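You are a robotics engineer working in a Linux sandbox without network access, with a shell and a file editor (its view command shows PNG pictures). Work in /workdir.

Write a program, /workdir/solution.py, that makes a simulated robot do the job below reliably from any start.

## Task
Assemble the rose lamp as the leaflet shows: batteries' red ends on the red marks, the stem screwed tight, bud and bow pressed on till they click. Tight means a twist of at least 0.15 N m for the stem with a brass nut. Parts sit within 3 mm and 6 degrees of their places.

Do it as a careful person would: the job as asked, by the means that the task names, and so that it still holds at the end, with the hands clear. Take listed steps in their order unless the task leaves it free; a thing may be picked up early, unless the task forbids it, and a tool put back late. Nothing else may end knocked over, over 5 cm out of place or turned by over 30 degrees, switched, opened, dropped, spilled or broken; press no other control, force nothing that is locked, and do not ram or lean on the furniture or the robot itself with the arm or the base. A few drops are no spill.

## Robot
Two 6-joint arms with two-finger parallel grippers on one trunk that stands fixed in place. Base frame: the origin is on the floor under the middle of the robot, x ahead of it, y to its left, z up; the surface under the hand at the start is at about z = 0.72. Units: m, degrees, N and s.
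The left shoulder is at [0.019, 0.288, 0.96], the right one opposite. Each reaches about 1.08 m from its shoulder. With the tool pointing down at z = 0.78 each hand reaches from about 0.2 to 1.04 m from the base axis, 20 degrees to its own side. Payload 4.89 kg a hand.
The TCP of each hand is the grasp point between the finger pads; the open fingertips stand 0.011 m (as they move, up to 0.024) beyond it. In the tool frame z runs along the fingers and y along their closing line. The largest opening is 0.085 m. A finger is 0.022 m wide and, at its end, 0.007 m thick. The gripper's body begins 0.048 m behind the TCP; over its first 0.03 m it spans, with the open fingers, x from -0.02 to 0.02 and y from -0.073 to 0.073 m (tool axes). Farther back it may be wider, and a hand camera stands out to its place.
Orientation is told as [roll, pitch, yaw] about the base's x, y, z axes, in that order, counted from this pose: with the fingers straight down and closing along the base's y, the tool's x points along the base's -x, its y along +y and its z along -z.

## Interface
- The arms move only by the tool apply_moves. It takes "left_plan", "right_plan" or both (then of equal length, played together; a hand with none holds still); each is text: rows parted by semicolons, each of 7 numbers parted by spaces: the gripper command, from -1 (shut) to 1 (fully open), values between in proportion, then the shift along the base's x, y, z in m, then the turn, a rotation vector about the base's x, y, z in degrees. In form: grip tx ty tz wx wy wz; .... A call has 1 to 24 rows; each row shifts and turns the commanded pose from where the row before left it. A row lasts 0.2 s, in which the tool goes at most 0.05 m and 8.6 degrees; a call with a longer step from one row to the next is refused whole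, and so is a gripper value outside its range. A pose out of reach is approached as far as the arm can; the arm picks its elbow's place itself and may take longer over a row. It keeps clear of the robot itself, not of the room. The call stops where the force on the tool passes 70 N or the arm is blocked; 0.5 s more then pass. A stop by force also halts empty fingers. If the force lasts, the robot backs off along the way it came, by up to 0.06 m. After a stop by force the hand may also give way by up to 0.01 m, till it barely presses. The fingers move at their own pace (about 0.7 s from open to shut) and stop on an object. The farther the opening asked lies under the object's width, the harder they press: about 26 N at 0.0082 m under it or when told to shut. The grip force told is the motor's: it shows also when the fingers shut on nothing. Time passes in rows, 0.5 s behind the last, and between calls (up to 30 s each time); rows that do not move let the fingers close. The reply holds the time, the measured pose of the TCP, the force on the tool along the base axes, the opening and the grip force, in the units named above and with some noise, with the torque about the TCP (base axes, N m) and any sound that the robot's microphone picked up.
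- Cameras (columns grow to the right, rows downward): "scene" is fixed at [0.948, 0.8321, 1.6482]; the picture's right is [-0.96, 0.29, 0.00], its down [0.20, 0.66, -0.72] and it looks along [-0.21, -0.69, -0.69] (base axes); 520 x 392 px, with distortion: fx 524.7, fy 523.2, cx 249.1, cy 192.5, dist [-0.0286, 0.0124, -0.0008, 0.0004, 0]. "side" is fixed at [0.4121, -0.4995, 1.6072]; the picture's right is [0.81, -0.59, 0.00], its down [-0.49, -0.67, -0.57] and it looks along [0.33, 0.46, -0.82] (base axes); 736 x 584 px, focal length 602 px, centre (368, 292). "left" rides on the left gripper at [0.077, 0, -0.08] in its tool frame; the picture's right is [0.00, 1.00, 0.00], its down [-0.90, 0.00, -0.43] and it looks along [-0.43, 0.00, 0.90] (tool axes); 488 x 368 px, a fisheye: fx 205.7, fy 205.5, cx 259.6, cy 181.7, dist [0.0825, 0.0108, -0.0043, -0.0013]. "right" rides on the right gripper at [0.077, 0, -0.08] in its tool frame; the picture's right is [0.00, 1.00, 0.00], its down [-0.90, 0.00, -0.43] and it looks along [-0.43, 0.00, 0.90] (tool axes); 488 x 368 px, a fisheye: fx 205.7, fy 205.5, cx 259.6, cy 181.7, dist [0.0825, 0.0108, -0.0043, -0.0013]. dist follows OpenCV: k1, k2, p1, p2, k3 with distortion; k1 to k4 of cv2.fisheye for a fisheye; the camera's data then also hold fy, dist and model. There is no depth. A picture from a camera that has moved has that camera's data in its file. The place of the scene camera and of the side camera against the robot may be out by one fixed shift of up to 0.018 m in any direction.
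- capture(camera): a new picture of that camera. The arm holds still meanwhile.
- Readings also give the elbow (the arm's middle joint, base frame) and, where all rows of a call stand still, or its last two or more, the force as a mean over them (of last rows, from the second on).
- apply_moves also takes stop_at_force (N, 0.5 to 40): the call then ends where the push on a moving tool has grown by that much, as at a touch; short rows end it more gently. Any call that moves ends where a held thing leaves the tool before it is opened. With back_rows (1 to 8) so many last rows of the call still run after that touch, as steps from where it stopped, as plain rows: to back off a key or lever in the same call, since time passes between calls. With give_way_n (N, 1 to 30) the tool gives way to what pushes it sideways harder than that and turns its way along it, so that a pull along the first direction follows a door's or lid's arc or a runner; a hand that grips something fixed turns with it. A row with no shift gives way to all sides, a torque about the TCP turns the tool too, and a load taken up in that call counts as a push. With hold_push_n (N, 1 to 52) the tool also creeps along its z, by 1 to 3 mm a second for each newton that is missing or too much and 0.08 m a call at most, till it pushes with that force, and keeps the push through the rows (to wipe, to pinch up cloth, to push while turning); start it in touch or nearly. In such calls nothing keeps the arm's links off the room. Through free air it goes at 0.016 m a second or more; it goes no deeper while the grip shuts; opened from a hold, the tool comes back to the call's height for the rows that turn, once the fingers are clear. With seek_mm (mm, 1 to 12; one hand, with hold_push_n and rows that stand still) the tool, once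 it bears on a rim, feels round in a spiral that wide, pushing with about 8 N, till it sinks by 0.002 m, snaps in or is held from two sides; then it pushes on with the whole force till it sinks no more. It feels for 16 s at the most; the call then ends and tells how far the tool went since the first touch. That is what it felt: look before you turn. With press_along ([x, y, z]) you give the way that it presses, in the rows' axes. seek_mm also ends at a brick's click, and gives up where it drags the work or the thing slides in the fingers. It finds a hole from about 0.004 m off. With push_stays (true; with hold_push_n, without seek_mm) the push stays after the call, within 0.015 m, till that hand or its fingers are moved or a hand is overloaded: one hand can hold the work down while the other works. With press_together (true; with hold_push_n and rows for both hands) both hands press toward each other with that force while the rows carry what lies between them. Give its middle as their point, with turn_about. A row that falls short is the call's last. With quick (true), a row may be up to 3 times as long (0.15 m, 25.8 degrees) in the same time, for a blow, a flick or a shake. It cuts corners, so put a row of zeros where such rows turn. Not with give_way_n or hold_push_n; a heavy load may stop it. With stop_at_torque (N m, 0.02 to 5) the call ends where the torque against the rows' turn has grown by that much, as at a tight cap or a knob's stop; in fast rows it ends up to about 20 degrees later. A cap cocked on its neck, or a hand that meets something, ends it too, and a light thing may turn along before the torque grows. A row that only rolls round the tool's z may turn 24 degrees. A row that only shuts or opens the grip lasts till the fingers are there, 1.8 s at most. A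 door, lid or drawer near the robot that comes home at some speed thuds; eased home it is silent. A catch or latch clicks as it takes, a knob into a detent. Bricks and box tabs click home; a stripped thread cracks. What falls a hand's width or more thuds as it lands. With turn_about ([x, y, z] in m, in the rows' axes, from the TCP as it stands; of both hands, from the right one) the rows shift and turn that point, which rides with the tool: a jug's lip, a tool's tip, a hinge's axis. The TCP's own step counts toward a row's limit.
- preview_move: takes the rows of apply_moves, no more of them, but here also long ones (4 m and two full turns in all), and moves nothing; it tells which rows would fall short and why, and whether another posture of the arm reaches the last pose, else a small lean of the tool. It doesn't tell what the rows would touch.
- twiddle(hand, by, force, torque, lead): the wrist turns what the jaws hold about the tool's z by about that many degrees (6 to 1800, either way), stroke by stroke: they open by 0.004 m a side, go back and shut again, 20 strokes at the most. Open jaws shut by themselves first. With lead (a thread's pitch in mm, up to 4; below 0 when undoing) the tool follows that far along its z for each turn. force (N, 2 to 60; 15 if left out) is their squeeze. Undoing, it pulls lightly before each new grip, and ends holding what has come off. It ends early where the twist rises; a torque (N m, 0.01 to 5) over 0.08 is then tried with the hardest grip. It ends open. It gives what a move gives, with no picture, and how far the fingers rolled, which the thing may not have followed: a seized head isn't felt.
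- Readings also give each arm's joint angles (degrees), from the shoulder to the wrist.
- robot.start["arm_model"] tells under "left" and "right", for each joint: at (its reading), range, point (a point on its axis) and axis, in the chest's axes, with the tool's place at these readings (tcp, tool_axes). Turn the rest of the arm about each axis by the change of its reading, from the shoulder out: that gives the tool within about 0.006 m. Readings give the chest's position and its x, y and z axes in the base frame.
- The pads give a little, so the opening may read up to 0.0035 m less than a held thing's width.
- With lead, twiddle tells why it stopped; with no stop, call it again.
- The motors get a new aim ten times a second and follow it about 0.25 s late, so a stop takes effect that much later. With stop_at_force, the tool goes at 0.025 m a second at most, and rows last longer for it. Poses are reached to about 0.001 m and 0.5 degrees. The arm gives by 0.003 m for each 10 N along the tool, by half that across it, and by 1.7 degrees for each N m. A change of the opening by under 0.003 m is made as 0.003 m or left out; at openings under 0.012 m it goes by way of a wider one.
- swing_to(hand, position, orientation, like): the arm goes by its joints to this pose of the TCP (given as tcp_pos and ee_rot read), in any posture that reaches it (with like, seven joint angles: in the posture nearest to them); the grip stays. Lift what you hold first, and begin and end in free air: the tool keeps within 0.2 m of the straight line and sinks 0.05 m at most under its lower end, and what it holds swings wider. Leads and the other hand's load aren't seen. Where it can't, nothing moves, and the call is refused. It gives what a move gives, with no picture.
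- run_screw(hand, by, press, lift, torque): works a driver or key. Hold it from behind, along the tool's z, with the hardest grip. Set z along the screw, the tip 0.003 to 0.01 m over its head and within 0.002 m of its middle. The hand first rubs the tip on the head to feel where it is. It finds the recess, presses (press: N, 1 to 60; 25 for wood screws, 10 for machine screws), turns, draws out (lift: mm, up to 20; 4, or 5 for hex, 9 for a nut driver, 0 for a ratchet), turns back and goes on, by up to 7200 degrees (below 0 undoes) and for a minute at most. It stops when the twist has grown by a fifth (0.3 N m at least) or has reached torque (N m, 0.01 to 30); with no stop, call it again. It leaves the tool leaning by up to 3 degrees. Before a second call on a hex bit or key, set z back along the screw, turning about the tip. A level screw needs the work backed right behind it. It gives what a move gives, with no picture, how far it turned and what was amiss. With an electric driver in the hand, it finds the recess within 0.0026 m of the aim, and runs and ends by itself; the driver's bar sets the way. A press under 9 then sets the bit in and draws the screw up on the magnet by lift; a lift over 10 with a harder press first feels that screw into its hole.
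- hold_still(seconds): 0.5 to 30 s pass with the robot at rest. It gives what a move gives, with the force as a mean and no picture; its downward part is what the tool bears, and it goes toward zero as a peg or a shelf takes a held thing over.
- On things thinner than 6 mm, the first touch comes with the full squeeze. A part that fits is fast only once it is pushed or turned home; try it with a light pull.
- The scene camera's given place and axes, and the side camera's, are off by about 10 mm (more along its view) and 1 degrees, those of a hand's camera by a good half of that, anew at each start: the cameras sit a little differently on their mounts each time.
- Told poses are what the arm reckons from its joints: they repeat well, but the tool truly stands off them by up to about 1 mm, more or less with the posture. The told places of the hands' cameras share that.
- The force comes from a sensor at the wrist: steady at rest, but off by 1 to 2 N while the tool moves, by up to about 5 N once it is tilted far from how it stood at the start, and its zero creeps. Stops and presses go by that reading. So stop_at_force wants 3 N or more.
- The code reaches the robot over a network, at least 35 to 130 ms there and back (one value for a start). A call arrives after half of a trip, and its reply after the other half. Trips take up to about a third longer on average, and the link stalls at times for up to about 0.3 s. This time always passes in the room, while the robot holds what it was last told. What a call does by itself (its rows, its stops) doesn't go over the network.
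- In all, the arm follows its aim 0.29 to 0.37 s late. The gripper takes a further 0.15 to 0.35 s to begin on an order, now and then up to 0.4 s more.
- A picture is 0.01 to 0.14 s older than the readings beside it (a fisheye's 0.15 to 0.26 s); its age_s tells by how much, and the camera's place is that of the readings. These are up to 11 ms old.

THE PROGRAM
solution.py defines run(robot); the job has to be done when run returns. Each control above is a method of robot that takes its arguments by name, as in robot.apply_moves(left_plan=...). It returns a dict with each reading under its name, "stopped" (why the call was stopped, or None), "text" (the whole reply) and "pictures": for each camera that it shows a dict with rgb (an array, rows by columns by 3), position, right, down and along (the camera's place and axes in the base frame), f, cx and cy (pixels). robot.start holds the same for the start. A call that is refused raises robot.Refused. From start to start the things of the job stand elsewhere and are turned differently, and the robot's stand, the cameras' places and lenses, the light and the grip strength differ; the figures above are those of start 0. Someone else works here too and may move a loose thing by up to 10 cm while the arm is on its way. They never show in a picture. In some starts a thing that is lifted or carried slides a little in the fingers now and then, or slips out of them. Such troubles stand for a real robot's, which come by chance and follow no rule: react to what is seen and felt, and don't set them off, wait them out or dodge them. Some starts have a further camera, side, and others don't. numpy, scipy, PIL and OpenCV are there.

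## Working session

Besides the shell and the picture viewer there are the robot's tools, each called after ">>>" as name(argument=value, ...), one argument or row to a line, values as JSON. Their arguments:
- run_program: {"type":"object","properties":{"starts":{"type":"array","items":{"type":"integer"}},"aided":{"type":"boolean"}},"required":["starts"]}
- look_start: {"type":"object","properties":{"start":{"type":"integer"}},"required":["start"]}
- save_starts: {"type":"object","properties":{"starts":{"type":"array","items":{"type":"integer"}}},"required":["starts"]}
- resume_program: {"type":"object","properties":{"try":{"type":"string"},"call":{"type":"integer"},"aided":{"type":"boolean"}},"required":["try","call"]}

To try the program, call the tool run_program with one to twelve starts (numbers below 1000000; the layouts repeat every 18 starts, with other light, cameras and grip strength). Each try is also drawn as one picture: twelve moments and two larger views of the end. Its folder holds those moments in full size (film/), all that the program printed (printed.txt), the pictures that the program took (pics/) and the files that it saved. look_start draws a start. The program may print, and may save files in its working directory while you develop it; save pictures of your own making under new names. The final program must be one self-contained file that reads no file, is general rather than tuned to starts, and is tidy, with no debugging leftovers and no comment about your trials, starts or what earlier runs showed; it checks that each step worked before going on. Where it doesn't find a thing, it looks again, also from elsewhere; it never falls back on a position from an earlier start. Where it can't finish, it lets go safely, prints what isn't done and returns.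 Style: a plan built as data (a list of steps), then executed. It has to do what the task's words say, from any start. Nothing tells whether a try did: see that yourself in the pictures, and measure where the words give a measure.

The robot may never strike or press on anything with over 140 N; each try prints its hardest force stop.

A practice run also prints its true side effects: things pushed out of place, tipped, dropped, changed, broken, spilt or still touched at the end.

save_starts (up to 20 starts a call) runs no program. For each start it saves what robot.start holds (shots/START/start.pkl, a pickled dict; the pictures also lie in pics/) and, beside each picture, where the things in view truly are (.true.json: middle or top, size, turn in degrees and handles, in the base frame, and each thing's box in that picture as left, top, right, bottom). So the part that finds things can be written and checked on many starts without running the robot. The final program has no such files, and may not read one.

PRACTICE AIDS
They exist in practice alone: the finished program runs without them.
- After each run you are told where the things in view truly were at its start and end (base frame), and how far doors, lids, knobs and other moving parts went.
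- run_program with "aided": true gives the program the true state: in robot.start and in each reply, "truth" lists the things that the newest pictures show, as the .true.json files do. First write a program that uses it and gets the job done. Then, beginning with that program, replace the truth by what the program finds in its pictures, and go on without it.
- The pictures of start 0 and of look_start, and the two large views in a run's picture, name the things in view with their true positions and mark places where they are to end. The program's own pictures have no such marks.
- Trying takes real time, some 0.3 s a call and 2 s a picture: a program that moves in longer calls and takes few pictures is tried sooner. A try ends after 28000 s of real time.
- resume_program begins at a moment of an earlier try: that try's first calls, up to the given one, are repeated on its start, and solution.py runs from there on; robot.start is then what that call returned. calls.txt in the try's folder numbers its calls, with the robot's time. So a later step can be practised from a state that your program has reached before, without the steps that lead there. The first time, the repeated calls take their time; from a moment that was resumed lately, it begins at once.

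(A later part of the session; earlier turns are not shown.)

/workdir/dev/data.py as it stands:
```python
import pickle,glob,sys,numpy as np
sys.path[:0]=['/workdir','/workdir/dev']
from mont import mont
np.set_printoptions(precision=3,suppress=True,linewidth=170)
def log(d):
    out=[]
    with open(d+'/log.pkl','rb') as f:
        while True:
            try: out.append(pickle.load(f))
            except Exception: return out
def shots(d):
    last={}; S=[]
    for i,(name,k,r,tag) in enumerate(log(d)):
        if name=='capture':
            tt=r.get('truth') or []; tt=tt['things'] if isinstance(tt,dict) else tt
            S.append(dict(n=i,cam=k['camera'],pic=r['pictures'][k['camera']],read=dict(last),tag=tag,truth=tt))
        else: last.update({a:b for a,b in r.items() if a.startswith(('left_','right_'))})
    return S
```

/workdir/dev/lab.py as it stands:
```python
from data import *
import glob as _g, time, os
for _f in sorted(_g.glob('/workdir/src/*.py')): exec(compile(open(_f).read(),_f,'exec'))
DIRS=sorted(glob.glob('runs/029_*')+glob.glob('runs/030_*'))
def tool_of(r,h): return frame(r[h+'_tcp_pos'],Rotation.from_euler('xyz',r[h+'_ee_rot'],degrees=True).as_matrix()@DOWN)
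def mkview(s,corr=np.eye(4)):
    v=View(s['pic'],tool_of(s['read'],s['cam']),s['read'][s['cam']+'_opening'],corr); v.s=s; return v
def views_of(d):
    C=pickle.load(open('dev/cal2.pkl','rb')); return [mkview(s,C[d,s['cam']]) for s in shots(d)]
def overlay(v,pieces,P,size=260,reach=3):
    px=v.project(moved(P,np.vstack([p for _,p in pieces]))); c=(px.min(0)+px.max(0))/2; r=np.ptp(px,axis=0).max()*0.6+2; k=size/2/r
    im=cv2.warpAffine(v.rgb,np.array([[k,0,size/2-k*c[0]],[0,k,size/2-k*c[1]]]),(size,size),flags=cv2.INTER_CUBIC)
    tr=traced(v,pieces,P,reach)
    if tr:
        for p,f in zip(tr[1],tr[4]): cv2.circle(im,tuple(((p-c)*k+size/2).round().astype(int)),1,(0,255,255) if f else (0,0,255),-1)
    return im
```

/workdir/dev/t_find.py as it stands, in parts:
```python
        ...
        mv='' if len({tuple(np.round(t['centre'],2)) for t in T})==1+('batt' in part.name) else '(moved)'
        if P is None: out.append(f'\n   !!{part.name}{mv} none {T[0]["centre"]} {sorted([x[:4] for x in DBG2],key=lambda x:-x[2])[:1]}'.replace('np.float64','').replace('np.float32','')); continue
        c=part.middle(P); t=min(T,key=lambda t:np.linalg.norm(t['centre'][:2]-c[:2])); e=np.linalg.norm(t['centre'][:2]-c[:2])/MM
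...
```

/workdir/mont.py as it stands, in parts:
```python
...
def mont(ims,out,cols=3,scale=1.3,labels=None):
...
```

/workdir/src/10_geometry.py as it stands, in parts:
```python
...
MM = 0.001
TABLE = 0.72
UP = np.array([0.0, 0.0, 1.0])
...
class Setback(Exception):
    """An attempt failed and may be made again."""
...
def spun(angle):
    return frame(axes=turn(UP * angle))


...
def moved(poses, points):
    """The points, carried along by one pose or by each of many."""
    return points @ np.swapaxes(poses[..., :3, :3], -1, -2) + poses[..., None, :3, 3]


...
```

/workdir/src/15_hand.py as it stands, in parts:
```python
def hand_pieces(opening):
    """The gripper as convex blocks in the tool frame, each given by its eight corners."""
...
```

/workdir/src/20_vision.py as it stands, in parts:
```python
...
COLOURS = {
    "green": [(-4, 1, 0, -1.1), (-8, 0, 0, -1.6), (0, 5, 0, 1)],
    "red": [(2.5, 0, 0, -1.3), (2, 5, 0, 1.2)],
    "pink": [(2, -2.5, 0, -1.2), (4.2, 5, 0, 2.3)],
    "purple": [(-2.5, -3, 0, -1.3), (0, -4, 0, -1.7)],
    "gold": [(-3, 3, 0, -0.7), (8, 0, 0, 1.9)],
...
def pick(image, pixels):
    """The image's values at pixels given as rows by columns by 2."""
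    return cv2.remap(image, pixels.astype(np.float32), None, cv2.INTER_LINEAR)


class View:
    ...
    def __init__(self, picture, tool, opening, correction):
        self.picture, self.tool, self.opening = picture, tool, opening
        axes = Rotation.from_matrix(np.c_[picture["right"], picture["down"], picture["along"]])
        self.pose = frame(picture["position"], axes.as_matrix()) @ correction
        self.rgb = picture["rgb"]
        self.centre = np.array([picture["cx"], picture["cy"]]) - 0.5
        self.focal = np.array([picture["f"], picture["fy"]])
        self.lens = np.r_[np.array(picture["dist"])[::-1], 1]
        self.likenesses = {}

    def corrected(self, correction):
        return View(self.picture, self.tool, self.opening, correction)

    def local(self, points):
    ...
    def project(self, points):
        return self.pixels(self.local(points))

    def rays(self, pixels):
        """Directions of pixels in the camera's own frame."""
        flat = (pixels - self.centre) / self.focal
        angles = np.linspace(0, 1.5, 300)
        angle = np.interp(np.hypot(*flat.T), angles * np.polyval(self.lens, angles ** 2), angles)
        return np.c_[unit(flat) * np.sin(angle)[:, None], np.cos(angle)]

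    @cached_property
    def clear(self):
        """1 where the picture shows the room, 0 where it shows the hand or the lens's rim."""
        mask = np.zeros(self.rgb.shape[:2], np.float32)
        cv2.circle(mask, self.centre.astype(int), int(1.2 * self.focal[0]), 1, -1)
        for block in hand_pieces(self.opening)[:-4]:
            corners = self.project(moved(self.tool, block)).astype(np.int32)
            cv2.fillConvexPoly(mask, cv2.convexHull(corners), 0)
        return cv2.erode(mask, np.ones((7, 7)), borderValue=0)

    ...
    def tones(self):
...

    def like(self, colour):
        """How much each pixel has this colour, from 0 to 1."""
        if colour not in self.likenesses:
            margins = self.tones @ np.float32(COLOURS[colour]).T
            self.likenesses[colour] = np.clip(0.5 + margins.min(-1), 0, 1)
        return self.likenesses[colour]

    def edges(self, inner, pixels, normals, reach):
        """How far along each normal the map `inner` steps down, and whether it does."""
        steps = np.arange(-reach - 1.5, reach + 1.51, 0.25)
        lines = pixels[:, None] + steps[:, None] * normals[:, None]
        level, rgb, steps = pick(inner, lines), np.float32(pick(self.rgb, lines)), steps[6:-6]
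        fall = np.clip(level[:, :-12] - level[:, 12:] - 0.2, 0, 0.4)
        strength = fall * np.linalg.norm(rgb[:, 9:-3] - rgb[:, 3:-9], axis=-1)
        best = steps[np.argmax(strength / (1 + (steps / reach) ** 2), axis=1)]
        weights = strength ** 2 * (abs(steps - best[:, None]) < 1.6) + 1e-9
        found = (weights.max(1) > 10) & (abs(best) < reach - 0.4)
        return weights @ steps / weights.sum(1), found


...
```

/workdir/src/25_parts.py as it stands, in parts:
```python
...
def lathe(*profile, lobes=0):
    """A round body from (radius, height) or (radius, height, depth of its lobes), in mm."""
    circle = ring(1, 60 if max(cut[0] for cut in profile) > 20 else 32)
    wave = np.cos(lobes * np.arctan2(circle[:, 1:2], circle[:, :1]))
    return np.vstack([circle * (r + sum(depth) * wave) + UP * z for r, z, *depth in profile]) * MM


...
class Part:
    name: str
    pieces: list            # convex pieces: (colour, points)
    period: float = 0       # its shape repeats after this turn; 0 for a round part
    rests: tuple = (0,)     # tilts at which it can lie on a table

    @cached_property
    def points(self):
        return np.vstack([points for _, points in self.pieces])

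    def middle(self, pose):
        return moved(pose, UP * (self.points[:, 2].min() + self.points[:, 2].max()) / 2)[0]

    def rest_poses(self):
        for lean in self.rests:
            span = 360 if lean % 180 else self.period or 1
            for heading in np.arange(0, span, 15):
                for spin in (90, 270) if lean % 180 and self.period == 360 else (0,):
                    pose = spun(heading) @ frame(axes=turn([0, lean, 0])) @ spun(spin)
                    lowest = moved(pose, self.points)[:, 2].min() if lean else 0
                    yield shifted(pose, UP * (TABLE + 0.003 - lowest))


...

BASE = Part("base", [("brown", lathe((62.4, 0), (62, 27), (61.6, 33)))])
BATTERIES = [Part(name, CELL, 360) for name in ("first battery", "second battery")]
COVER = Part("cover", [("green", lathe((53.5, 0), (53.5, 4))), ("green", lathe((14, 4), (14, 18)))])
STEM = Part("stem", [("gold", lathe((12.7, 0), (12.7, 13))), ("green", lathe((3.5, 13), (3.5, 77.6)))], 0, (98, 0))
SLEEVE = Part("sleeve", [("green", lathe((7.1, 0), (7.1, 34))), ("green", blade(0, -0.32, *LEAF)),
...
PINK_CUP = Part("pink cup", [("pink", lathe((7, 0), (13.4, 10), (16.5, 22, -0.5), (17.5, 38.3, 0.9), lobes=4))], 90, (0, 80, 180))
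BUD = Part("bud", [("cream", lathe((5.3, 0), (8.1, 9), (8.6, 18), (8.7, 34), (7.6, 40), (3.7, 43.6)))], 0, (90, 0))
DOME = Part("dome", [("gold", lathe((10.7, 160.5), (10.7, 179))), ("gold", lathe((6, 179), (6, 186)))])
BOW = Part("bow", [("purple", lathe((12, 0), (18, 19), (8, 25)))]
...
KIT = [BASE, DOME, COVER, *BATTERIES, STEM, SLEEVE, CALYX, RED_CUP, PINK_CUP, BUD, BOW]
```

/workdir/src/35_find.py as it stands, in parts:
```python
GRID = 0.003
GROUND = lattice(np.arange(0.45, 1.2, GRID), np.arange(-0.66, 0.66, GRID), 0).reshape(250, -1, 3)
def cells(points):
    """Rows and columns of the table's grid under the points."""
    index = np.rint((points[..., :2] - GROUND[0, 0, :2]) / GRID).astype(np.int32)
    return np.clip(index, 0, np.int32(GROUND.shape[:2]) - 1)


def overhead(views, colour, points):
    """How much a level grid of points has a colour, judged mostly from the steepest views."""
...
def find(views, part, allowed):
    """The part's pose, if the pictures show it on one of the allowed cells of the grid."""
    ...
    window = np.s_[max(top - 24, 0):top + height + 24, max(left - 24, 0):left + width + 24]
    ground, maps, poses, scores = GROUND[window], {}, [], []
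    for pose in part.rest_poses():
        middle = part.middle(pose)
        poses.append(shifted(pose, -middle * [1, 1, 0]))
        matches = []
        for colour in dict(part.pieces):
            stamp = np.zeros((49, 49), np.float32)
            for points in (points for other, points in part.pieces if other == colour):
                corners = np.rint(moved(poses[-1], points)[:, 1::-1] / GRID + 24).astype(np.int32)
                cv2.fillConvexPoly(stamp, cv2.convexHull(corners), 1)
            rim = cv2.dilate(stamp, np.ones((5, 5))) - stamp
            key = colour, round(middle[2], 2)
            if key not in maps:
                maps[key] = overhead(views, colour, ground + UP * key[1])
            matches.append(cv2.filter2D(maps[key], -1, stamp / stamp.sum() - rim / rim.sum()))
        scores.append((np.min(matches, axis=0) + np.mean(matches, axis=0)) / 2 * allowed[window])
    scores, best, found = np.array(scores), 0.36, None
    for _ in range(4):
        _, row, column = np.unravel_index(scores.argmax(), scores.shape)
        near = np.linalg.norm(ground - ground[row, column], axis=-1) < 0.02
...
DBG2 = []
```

```bash
cd /workdir && grep -h -i -E "stroke|rolled|twist" runs/01[0-7]*/texts.txt | cut -c1-330 | sort | uniq | head -12; grep -h -B1 -A0 twiddle runs/012*/calls.txt; cat runs/012*/printed.txt | cut -c1-200 | head -30; cat dev/e3.py | head -50; cut -c1-170 runs/004*/printed.txt | head -40
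```

```text
156 227.7 s capture
157 279.4 s twiddle
158 279.5 s capture
159 331.1 s twiddle
160 331.2 s capture
161 382.5 s twiddle
--
163 383.5 s apply_moves
164 412.3 s twiddle
165 412.4 s capture
166 438.9 s twiddle
  >> 412.3 ['fingers rolled: 161.0', 'strokes: 4', 'stopped: it turns too hard, or the strokes slip, at about 0.09 N m']
tw t 412.3 right [0.8178, -0.0858, 0.8071] [-0.4, 0.5, -21.3] F [0.8, 0.2, 0.4] M [-0.06, 0.12, -0.01] op 0.0128 0.1
   TRUE stem with a brass nut [0.819, -0.086, 0.803] 94.0 0 [0.761, 0.846]
   TRUE round lamp base [0.819, -0.086, 0.745] -118.0 0 [0.72, 0.77]
   TRUE moss green cover [0.819, -0.087, 0.752] 63.0 0 [0.743, 0.761]
  >> 438.9 ['fingers rolled: 123.0', 'strokes: 4', 'stopped: it turns too hard, or the strokes slip, at about 0.10 N m']
tw t 438.9 right [0.8166, -0.0854, 0.8072] [0.0, 1.0, 16.9] F [0.5, 0.3, 0.0] M [-0.05, 0.08, 0.0] op 0.0128 0.0
   TRUE stem with a brass nut [0.818, -0.085, 0.803] 78.0 0 [0.761, 0.846]
   TRUE round lamp base [0.818, -0.085, 0.745] -134.0 0 [0.72, 0.77]
   TRUE moss green cover [0.818, -0.085, 0.752] 48.0 0 [0.743, 0.761]
grip t 440.5 right [0.8166, -0.0854, 0.8072] [0.0, 1.0, 16.9] F [0.3, 0.6, -0.3] M [-0.09, 0.05, 0.0] op 0.0067 26.3
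turn t 441.8 right [0.8165, -0.0853, 0.8072] [0.0, 1.0, 13.9] F [0.0, 0.6, 0.1] M [-0.08, 0.09, 0.01] op 0.0067 26.2
turn t 443.1 right [0.8164, -0.0852, 0.8072] [0.0, 1.0, 10.8] F [0.2, 0.1, 0.1] M [0.01, 0.08, 0.0] op 0.0067 26.1
turn t 444.4 right [0.8164, -0.0852, 0.8072] [0.0, 1.0, 8.1] F [0.7, 0.2, 0.1] M [-0.02, 0.14, 0.03] op 0.0067 26.0
turn t 445.7 right [0.8163, -0.0851, 0.8072] [0.0, 1.0, 5.1] F [0.6, 0.5, -0.1] M [-0.02, 0.1, 0.03] op 0.0067 26.6
turn t 447.0 right [0.8163, -0.085, 0.8072] [0.0, 1.0, 2.1] F [0.4, 0.3, 0.6] M [0.01, 0.08, 0.04] op 0.0067 26.8
turn t 448.3 right [0.817, -0.0853, 0.8072] [0.0, 1.1, -0.9] F [1.0, 0.1, 0.5] M [0.02, 0.1, 0.04] op 0.0067 26.3
   TRUE stem with a brass nut [0.819, -0.085, 0.803] 77.0 0 [0.761, 0.846]
   TRUE round lamp base [0.819, -0.085, 0.745] -135.0 0 [0.72, 0.77]
   TRUE moss green cover [0.819, -0.086, 0.752] 47.0 0 [0.743, 0.761]
lift t 449.9 right [0.8169, -0.0855, 0.8171] [0.0, 1.1, -1.0] F [0.7, 0.2, -4.7] M [-0.03, 0.11, -0.03] op 0.0067 26.7
back t 451.4 right [0.8168, -0.0854, 0.8074] [0.0, 1.1, -1.0] F [0.0, -0.9, -4.3] M [0.14, 0.0, 0.0] op 0.0067 26.3
def run(robot):
    b=Bot(robot); h='right'
    B=b.tr('lamp base')[0]; base=np.array(B['centre']); base[2]=0.72
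    b.grip(h,0.0178); b.show(h,'open')
    for i in range(3):
        b.by(h,[0,0,0.004],still=2); b.show(h,'up')
    b.by(h,[0,0,0.07],still=2); b.cap(h,'bat left'); b.ptr('battery','lamp base')
    for k,t in [(1,t) for t in b.tr('battery') if t['centre'][0]<0.7]:
        c=np.array(t['centre']); ya=t['yaw']; flip=abs(wrap(ya))>90; ty=wrap(ya+180*flip)
        b.grip(h,0.035)
        b.go(h,[c[0],c[1],0.82],Rz(ty)@DOWN); b.go(h,[c[0],c[1],0.7465],Rz(ty)@DOWN,still=2); b.show(h,'pre')
        b.grip(h,0); b.show(h,'grip'); b.by(h,[0,0,0.08],still=2); b.cap(h,'bat held'); b.show(h,'held'); b.ptr('battery')
        by=B['yaw']+180*k; a=np.radians(by); q=base+0.029*np.array([np.sin(a),-np.cos(a),0])
        R=Rz(wrap(by+180*flip))@DOWN
        b.go(h,q+[0,0,0.10],R); b.go(h,q+[0,0,0.05],R,still=2); b.cap(h,'bat over'); b.show(h,'over'); b.ptr('battery')
        for i in range(10):
            b.rows(h,[[-1,0,0,-0.002,0,0,0]]+[[-1,0,0,0,0,0,0]]*2); b.show(h,'down')
            if b.last['right_ft_force'][2]>15: break
        b.cap(h,'bat in'); b.ptr('battery','lamp base')
        b.grip(h,0.0178); b.show(h,'open'); b.by(h,[0,0,0.08],still=2); b.cap(h,'bat left'); b.ptr('battery','lamp base')
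    b.go(h,base+[0.07,0,0.1],DOWN,still=2); b.cap(h,'both')
    c=np.array(b.tr('cover')[0]['centre'])
    b.grip(h,0.05); b.go(h,[c[0],c[1],0.82],DOWN); b.go(h,[c[0],c[1],0.749],DOWN,still=2); b.cap(h,'cover pre')
    b.grip(h,0); b.show(h,'grip'); b.by(h,[0,0,0.07],still=2); b.cap(h,'cover held'); b.show(h,'held'); b.ptr('cover')
    b.go(h,base+[0,0,0.1],DOWN); b.go(h,base+[0,0,0.084],DOWN,still=2); b.cap(h,'cover over'); b.ptr('cover','lamp base')
    b.go(h,base+[0,0,0.04],DOWN,step=0.002,stop_at_force=6); b.show(h,'down'); b.cap(h,'cover in'); b.ptr('cover','lamp base')
    b.save()
open t 76.8 right [0.7903, -0.0852, 0.754] [0.6, 0.1, -92.1] F [-0.8, 0.4, 2.4] M [-0.08, 0.01, 0.0] op 0.0163 0.0 []
up t 78.1 right [0.7904, -0.0852, 0.7539] [0.7, 0.1, -92.2] F [-1.4, -0.3, 6.5] M [-0.06, 0.03, -0.01] op 0.0163 0.2 []
up t 79.5 right [0.7895, -0.0852, 0.754] [0.5, 0.1, -92.1] F [-0.5, 0.1, -2.0] M [-0.03, -0.01, -0.01] op 0.0168 0.0 []
up t 80.8 right [0.7897, -0.0853, 0.7592] [0.6, 0.1, -92.1] F [0.5, 0.3, 0.6] M [-0.02, 0.06, -0.01] op 0.0176 0.1 []
   TRUE white battery with a red end [0.79, -0.086, 0.735] -92.0 0 [0.728, 0.742]
   TRUE white battery with a red end [0.628, 0.011, 0.727] -11.0 0 [0.72, 0.734]
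   TRUE round lamp base [0.818, -0.087, 0.745] -92.0 0 [0.72, 0.77]
pre t 88.1 right [0.6279, 0.0108, 0.7459] [0.0, 0.1, -10.9] F [1.0, -0.2, 0.3] M [0.02, 0.14, 0.01] op 0.0347 0.0 []
grip t 89.6 right [0.6279, 0.0108, 0.7461] [0.0, 0.1, -10.9] F [1.0, 0.0, 0.5] M [-0.01, 0.15, 0.01] op 0.0141 26.8 []
held t 91.1 right [0.6276, 0.0109, 0.8264] [0.0, 0.1, -10.9] F [0.3, 0.4, -0.1] M [-0.06, 0.05, -0.02] op 0.0141 26.8 []
   TRUE white battery with a red end [0.79, -0.086, 0.735] -92.0 0 [0.728, 0.742]
   TRUE white battery with a red end [0.628, 0.011, 0.807] -11.0 2 [0.8, 0.815]
over t 96.0 right [0.8474, -0.0868, 0.7704] [0.1, 0.0, 88.0] F [0.6, -0.1, 0.4] M [-0.03, 0.09, 0.0] op 0.0141 26.9 []
   TRUE white battery with a red end [0.79, -0.086, 0.735] -92.0 0 [0.728, 0.742]
   TRUE white battery with a red end [0.847, -0.086, 0.751] 88.0 2 [0.744, 0.759]
down t 97.3 right [0.8474, -0.0866, 0.7684] [0.2, 0.0, 88.0] F [0.8, 0.1, 0.6] M [-0.03, 0.12, 0.0] op 0.0141 26.2 []
down t 98.7 right [0.8472, -0.0867, 0.7663] [0.2, 0.0, 88.0] F [1.3, -0.2, 0.8] M [0.01, 0.18, 0.02] op 0.0141 26.5 []
down t 100.0 right [0.8472, -0.0867, 0.7645] [0.1, 0.0, 88.0] F [1.3, -0.7, 0.8] M [-0.01, 0.19, 0.0] op 0.0141 26.8 []
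down t 101.3 right [0.8474, -0.0872, 0.7626] [0.1, 0.1, 87.9] F [0.8, -1.4, 0.4] M [-0.06, 0.13, 0.02] op 0.0141 26.7 []
down t 102.6 right [0.8473, -0.0874, 0.7603] [0.1, 0.0, 88.0] F [1.0, 0.0, 0.6] M [-0.12, 0.15, 0.0] op 0.0141 27.3 []
down t 103.9 right [0.8471, -0.0873, 0.7582] [0.1, 0.0, 88.0] F [1.0, 0.2, -0.1] M [-0.04, 0.15, 0.01] op 0.0141 27.0 []
down t 105.2 right [0.8471, -0.0873, 0.7567] [0.2, 0.0, 88.0] F [-0.4, -0.2, 1.2] M [0.04, 0.13, 0.02] op 0.0141 27.2 []
down t 106.5 right [0.8469, -0.0871, 0.7543] [0.2, 0.0, 88.0] F [0.1, 0.0, 0.2] M [-0.02, 0.2, 0.03] op 0.0141 27.3 []
down t 107.8 right [0.8473, -0.0868, 0.754] [0.2, 0.1, 88.0] F [-1.5, -2.1, 4.2] M [-0.04, 0.19, 0.03] op 0.0141 26.9 []
down t 109.2 right [0.8473, -0.0868, 0.754] [0.0, 0.3, 88.0] F [-1.5, -0.5, 7.6] M [-0.15, 0.23, 0.04] op 0.0141 27.4 []
   TRUE white battery with a red end [0.79, -0.085, 0.735] -92.0 0 [0.728, 0.742]
   TRUE white battery with a red end [0.847, -0.086, 0.735] 88.0 2 [0.728, 0.742]
   TRUE round lamp base [0.819, -0.086, 0.745] -92.0 0 [0.72, 0.77]
open t 111.4 right [0.8471, -0.0868, 0.754] [0.1, 0.3, 88.0] F [0.3, -0.2, 1.3] M [-0.04, 0.17, -0.01] op 0.0168 0.1 []
   TRUE white battery with a red end [0.79, -0.085, 0.735] -92.0 0 [0.728, 0.742]
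   TRUE white battery with a red end [0.846, -0.086, 0.735] 88.0 0 [0.728, 0.742]
   TRUE round lamp base [0.818, -0.086, 0.745] -92.0 0 [0.72, 0.77]
grip t 122.2 right [0.8613, -0.2248, 0.7488] [-0.3, -0.2, 0.1] F [0.4, 0.4, 1.2] M [-0.09, 0.08, -0.01] op 0.028 26.6 []
held t 123.7 right [0.8611, -0.225, 0.8184] [-0.2, -0.2, 0.1] F [0.5, 0.0, -0.5] M [-0.02, 0.05, -0.03] op 0.028 26.9 []
   TRUE moss green cover [0.861, -0.225, 0.799] 90.0 0 [0.79, 0.808]
   TRUE moss green cover [0.818, -0.086, 0.785] 90.0 0 [0.775, 0.794]
   TRUE round lamp base [0.818, -0.086, 0.745] -92.0 0 [0.72, 0.77]
down t 131.6 right [0.8186, -0.0854, 0.7719] [-0.2, 0.1, 0.0] F [0.2, 0.3, 1.1] M [-0.11, 0.02, 0.01] op 0.028 26.3 ["stopped in row 21 (right hand): the force on the too
   TRUE moss green cover [0.818, -0.086, 0.752] 90.0 0 [0.743, 0.761]
   TRUE round lamp base [0.818, -0.086, 0.745] -92.0 0 [0.72, 0.77]grep: runs/01[0-7]*/texts.txt: No such file or directory
```

```bash
cd /workdir && sed -n '/^def run/,$p' runs/017*/solution.py; cut -c1-170 runs/017*/printed.txt | head -40
```

```text
def run(robot):
  b=Bot(robot); h='right'
  try:
    b.cap(h); b.ptr('brass','lamp base')
    c=np.array([0.8186,-0.0858,0.7645])
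    def f1():
        F=np.array(b.last['right_ft_force']); return np.array([*F,*(b.last['right_moment']+np.cross(b.pose(h)[0]-c,F))])
    def ft(n=1):
        o=[]
        for _ in range(n):
            b.note(robot.hold_still(seconds=0.5)); o.append(f1())
        return np.array(o)
    b.grip(h,0.034)
    for k,dz in enumerate((0.004,0.007)):
      R=Rz(30)@Ry(-15)@DOWN; up=np.sign(R[2,0])
      p=c-R[:,2]*0.0243+R[:,0]*up*0.002
      b.go(h,p+[0,0,0.015],R,still=2); b.go(h,p,R,step=0.003,still=2); F0=ft(8).mean(0)
      b.grip(h,0); b.show(h,'grip'); b.cap(h); b.cap('side')
      b.rows(h,[[b.g[h],0,0,-dz,0,0,0]]+[[b.g[h],0,0,0,0,0,0]]*2); b.show(h,'press')
      for i in range(10):
        b.rows(h,[[-1,0,0,0,0,0,-1.5]]*2,turn_about=list(c-b.pose(h)[0])); F=f1()-F0
        b.cap(h); print(i,F,b.last['right_ee_rot'][2],b.tr('brass')[0]['yaw'],b.tr('lamp base')[0]['yaw'],b.last['right_opening'],b.last['right_tcp_pos'][2])
      b.rows(h,[[b.g[h],0,0,dz,0,0,0]]+[[b.g[h],0,0,0,0,0,0]]*2); b.grip(h,0.034)
  finally:
    b.save()
   TRUE stem with a brass nut [0.819, -0.086, 0.803] 94.0 0 [0.761, 0.846]
   TRUE round lamp base [0.819, -0.086, 0.745] -118.0 0 [0.72, 0.77]
grip t 428.4 right [0.8157, -0.0875, 0.7885] [0.0, -15.0, 30.1] F [1.0, -0.9, 0.0] M [0.01, 0.08, 0.01] op 0.0256 26.3
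press t 429.9 right [0.8157, -0.0875, 0.7885] [0.0, -15.2, 30.1] F [0.9, -2.7, 6.4] M [0.09, 0.03, 0.01] op 0.0256 26.7
0 [-1.74 -1.25  7.84 -0.09 -0.1   0.09] 27.5 93.0 -118.0 0.0256 0.7884
1 [ 1.16 -0.85  7.34 -0.05  0.12  0.14] 24.4 90.0 -118.0 0.0256 0.7883
2 [ 1.76 -1.35  7.54 -0.04  0.14  0.07] 21.4 90.0 -118.0 0.0256 0.7881
3 [ 0.96 -1.75  7.24 -0.01 -0.01  0.14] 18.5 89.0 -118.0 0.0253 0.788
4 [ 2.56 -2.35  6.04  0.04  0.16  0.21] 15.6 87.0 -118.0 0.0253 0.7879
5 [ 0.06 -0.85  5.64 -0.03  0.12  0.25] 12.5 85.0 -119.0 0.0253 0.7878
6 [ 0.26 -1.05  5.94 -0.07  0.14  0.24] 9.9 83.0 -119.0 0.0253 0.7877
7 [ 0.16 -0.15  5.64 -0.03  0.08  0.27] 6.8 81.0 -121.0 0.0253 0.7876
8 [ 1.06  1.05  5.24 -0.09  0.11  0.21] 3.6 78.0 -123.0 0.0248 0.7875
9 [ 0.46 -0.55  5.34 -0.13  0.07  0.21] 0.5 75.0 -125.0 0.0253 0.7874
grip t 460.1 right [0.8144, -0.0882, 0.7891] [0.1, -15.1, 29.7] F [0.1, 1.0, 0.3] M [0.0, 0.07, 0.02] op 0.0259 26.9
press t 461.5 right [0.8144, -0.0882, 0.789] [0.1, -15.4, 29.7] F [-3.1, -0.9, 12.7] M [0.06, 0.09, 0.01] op 0.0259 26.9
0 [-4.21 -0.92 13.21 -0.01 -0.06  0.08] 27.2 75.0 -126.0 0.0259 0.7884
1 [-3.01 -0.02 10.41  0.07  0.03  0.12] 24.1 75.0 -126.0 0.0259 0.7879
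2 [-1.81  1.48 10.11  0.05 -0.01  0.1 ] 21.0 75.0 -126.0 0.0256 0.7873
3 [-1.11  1.38  9.11  0.04 -0.06  0.05] 18.2 75.0 -126.0 0.0256 0.7869
4 [ 1.29 -0.12  8.41  0.11  0.02  0.12] 15.1 75.0 -126.0 0.0256 0.7864
5 [ 1.69  0.78  6.51  0.02 -0.03  0.07] 11.9 75.0 -126.0 0.0256 0.7861
6 [-1.91 -0.92  7.51  0.08 -0.1   0.13] 9.2 75.0 -126.0 0.0256 0.7855
7 [0.49 1.78 7.41 0.07 0.01 0.13] 6.0 74.0 -126.0 0.0256 0.7852
8 [-0.21 -1.02  5.81  0.03 -0.22  0.25] 3.2 74.0 -126.0 0.0253 0.785
9 [ 0.09 -0.92  6.21  0.01  0.04  0.27] 0.5 73.0 -128.0 0.0253 0.7852
```

```bash
cd /workdir && grep -h -i heard runs/02[2-8]*/printed.txt | cut -c1-200 | head -5; python - <<'E'
s=open('src/20_vision.py').read()
s=s.replace('''    "dark":''','''    "glare": [(0, 0, 8, -2.6), (-15, 0, 0, -1.4), (8, 0, 0, 2.4)],
    "dark":''',1)
old=s[s.index("    def like(self"):s.index("    def edges(")]
new='''    def like(self, colour):
        """How much each pixel has this colour (or one of several), from 0 to 1."""
        if colour not in self.likenesses:
            if colour == "thin line":
                blue = cv2.GaussianBlur(self.tones[..., 2] - self.tones[..., 1], (3, 3), 0.6)
                likeness = 7 * cv2.morphologyEx(blue, cv2.MORPH_BLACKHAT, np.ones((5, 5))) - 0.25
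            else:
                likeness = 0.5 + np.max([(self.tones @ np.float32(COLOURS[name]).T).min(-1)
                                         for name in colour.split(" or ")], axis=0)
            self.likenesses[colour] = np.clip(likeness, 0, 1)
        return self.likenesses[colour]

'''
s=s.replace(old,new)
old=s[s.index("    @cached_property\n    def clear"):s.index("    @cached_property\n    def tones")]
new='''    def hide(self, blocks, pose):
        for block in blocks:
            corners = self.project(moved(pose, block)).astype(np.int32)
            hull = cv2.convexHull(corners)
            cv2.fillConvexPoly(self.clear, hull, 0)
            cv2.polylines(self.clear, [hull], True, 0, 6)

'''
s=s.replace(old,new)
s=s.replace('''        self.likenesses = {}
''','''        self.likenesses = {}
        self.clear = np.zeros(self.rgb.shape[:2], np.float32)
        cv2.circle(self.clear[3:-3, 3:-3], self.centre.astype(int), int(1.18 * picture["f"]), 1, -1)
        self.hide(hand_pieces(opening)[:-4], tool)
''')
open('src/20_vision.py','w').write(s)
s=open('src/25_parts.py').read()
s=s.replace('''DOME = Part("dome", [("gold", lathe((10.7, 160.5), (10.7, 179))), ("gold", lathe((6, 179), (6, 186)))])''',
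'''ARC = lathe((52, 0.5), (53, 1.5)).reshape(2, 60, 3)[:, :4].reshape(-1, 3)
DOME = Part("dome", [("gold or glare", lathe((10.7, 160.5), (10.7, 179))), ("gold or glare", lathe((6, 179), (6, 186)))]
            + [("thin line", moved(spun(30 * i), ARC)) for i in range(12)], unseen=[lathe((53.5, 0), (53.5, 159))])''')
s=s.replace('''[("cream", lathe''','''[("cream or glare", lathe''')
s=s.replace('''0, (98, 0))''','''0, (98, 0), [lathe((1.7, 78), (1.7, 85))])''')
s=s.replace('''(61.6, 33)))])''','''(61.6, 33)))], unseen=[lathe((5, 0), (3, 50))])''')
s=s.replace('''lie on a table
''','''lie on a table
    unseen: list = ()       # further convex pieces, which pictures do not show reliably
''')
s=s.replace('''        return np.vstack([points for _, points in self.pieces])
''','''        return np.vstack(self.blocks)

    @property
    def blocks(self):
        return [points for _, points in self.pieces] + list(self.unseen)
''')
open('src/25_parts.py','w').write(s)
s=open('src/35_find.py').read()
s=s.replace('''            for points in (points for other, points in part.pieces if other == colour):
                corners = np.rint(moved(poses[-1], points)[:, 1::-1] / GRID + 24).astype(np.int32)
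''','''            blocks = [moved(poses[-1], points) for other, points in part.pieces if other == colour]
            for block in blocks:
                corners = np.rint(block[:, 1::-1] / GRID + 24).astype(np.int32)
''').replace("round(middle[2], 2)","round(np.vstack(blocks)[:, 2].mean(), 2)")
open('src/35_find.py','w').write(s)
E
cat > src/40_table.py <<'E'


# ---------------------------------------------------------------- what stands on the table

def widened(heights, radius):
    size = 2 * round(radius / GRID) + 1
    return cv2.dilate(np.float32(heights), cv2.getStructuringElement(cv2.MORPH_ELLIPSE, (size, size)))


def footprint(points):
    """The grid's cells under the convex hull of the points."""
    mask = np.zeros(GROUND.shape[:2], np.uint8)
    return cv2.fillConvexPoly(mask, cv2.convexHull(cells(points)[:, ::-1]), 1) > 0


def around(point, radius):
    return np.linalg.norm(GROUND[..., :2] - point[:2], axis=-1) < radius


def patches(mask, least_area):
    """The connected patches of a mask, the largest first."""
    mask = cv2.morphologyEx(np.uint8(mask), cv2.MORPH_OPEN, np.ones((3, 3)))
    labels = cv2.connectedComponents(mask)[1]
    areas = np.bincount(labels.ravel()) * GRID ** 2
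    return [labels == i for i in np.argsort(-areas) if i and areas[i] > least_area]


class Table:
    """Where the parts are, and how high everything else stands."""

    def __init__(self):
        self.places, self.mounted = {}, []
        self.fixtures = np.full(GROUND.shape[:2], TABLE)
        self.top = self.bare = np.ones(GROUND.shape[:2], bool)

    def chart(self, views):
        """Maps the bare table top, and the boards, leaflets and other things on it."""
        def seen(colour, height):
            return overhead(views, colour, GROUND + UP * (TABLE + height))

        bare = patches(seen("table", 0) > 0.5, 0.01)
        if not bare:
            raise Setback("the table is not in sight")
        self.top = footprint(GROUND[np.any(bare, axis=0)])
        heights = np.zeros(self.top.shape)
        for board in patches(self.top & (seen("wood", 0.008) - seen("table", 0.008) > 0.55), 0.0008):
            corners = cv2.boxPoints(cv2.minAreaRect(np.float32(GROUND[board][:, :2])))
            heights[footprint(corners)] = 0.01
        solid = self.top & (widened(self.heights() > self.fixtures, 0.012) == 0)
        solid &= widened(~self.top, 0.01) == 0
        things = patches(solid & (seen("wood", 0) < 0.4), 0.004)
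        for low, high in itertools.pairwise((0.012, 0.035, 0.065, 0.1, 0.14, 0.185)):
            solid &= seen("wood", low) < 0.4
            heights[solid] = high
        white = seen("white", 0)
        for leaflet in (footprint(GROUND[thing]) for thing in things if white[thing].mean() > 0.4):
            slope = np.minimum(2.8 * GRID * np.cumsum(leaflet, axis=0), 0.28)
            heights = np.where(slope > 0, slope, heights)
            beside = ~self.top.any(0)
            heights[:, beside] = np.maximum(heights[:, beside], slope.max(1, keepdims=True))
        self.fixtures, self.bare = TABLE + heights, self.top & (heights == 0)

    def heights(self, without=()):
        heights = self.fixtures.copy()
        for part, pose in self.places.items():
            for block in () if part in without else part.blocks:
                points = moved(pose, block)
                np.maximum(heights, points[:, 2].max(), heights, where=footprint(points))
        return heights
E
cat > /tmp/a.py <<'E'
from lab import *
ims=[]
for d in DIRS[int(sys.argv[1])::2]:
    V=[v for v in views_of(d) if v.s['tag']=='survey']; allowed=np.ones(GROUND.shape[:2],bool); T=Table(); out=[]
    for part in KIT:
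        DBG2.clear(); P=find(V,part,allowed)
        if part in (DOME,BUD):
            t=[t for v in V for t in v.s['truth'] if part.name in t['name']][0]
            out+=[part.name,max([x[1:3] for x in DBG2]+[(0,0)],key=lambda x:x[1]),None if P is None else ((part.middle(P)-t['centre'])/MM).round(1)]
        if P is None: continue
        T.places[part]=P; allowed&=~around(part.middle(P),0.06 if part is BASE else 0.012)
    t0=time.time(); T.chart(V); print(d[-2:],str(out).replace('np.float64','').replace('np.float32',''),round(time.time()-t0,1))
    pickle.dump(({p.name:v for p,v in T.places.items()},T.fixtures,T.top,T.bare),open('/tmp/T'+d[-2:],'wb'))
    cv2.imwrite('/tmp/h%s.png'%d[-2:],cv2.applyColorMap((np.sqrt((T.heights()-TABLE).clip(0)/0.3)*255).astype(np.uint8),cv2.COLORMAP_TURBO)//np.where(T.top,1,2)[...,None].astype(np.uint8))
E
export OMP_NUM_THREADS=1; (./py /tmp/a.py 0 > /tmp/o0 2>&1 & ./py /tmp/a.py 1 > /tmp/o1 2>&1; wait); cat /tmp/o0 /tmp/o1; ./py -c "
from lab import *
mont([cv2.imread(f)[...,::-1] for f in sorted(glob.glob('/tmp/h??.png'))],'v/a.png',3,1.1)"
```

```text
  >> 719.8 ['heard: snap']
  >> 723.8 ['heard: pop']
  >> 731.0 ['heard: snap']
  >> 905.2 ['heard: thud']
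  >> 865.5 ['heard: snap']
18 ['dome', ((0.2), (0.33)), None, 'bud', ((0.73), (0.77)), array([-0. ,  0.2,  2.6])] 1.2
21 ['dome', ((0.21), (0.33)), None, 'bud', ((0.75), (0.82)), array([0.1, 0.6, 3.5])] 1.2
20 ['dome', ((0.19), (0.34)), None, 'bud', ((0.71), (0.81)), array([-0.7,  0.1,  3.2])] 1.2
23 ['dome', ((0.19), (0.32)), None, 'bud', ((0.75), (0.84)), array([-0. ,  0.2,  3. ])] 1.3
25 ['dome', ((0.16), (0.13)), None, 'bud', ((0.71), (0.8)), array([-0.2,  0.1,  2.9])] 1.3
30 ['dome', ((0.2), (0.35)), None, 'bud', ((0.71), (0.8)), array([-0.6, -1.1,  3.3])] 1.3
19 ['dome', ((0.18), (0.36)), None, 'bud', ((0.49), (0.89)), array([0.1, 0.4, 2.7])] 1.2
27 ['dome', ((0.21), (0.35)), None, 'bud', ((0.72), (0.74)), array([-0.8, -0.1,  2.4])] 1.2
22 ['dome', ((0.18), (0.34)), None, 'bud', ((0.73), (0.81)), array([0.4, 0.6, 3.1])] 1.2
24 ['dome', ((0.17), (0.1)), None, 'bud', ((0.76), (0.81)), array([ 0.1, -1.3,  3.1])] 1.3
26 ['dome', ((0.19), (0.33)), None, 'bud', ((0.65), (0.72)), array([ 0.3, -0.5, -0.2])] 1.3
34 ['dome', ((0.18), (0.37)), array([-0. , -0.1, 10.5]), 'bud', ((0.74), (0.84)), array([0.1, 0.2, 1.8])] 1.3
```

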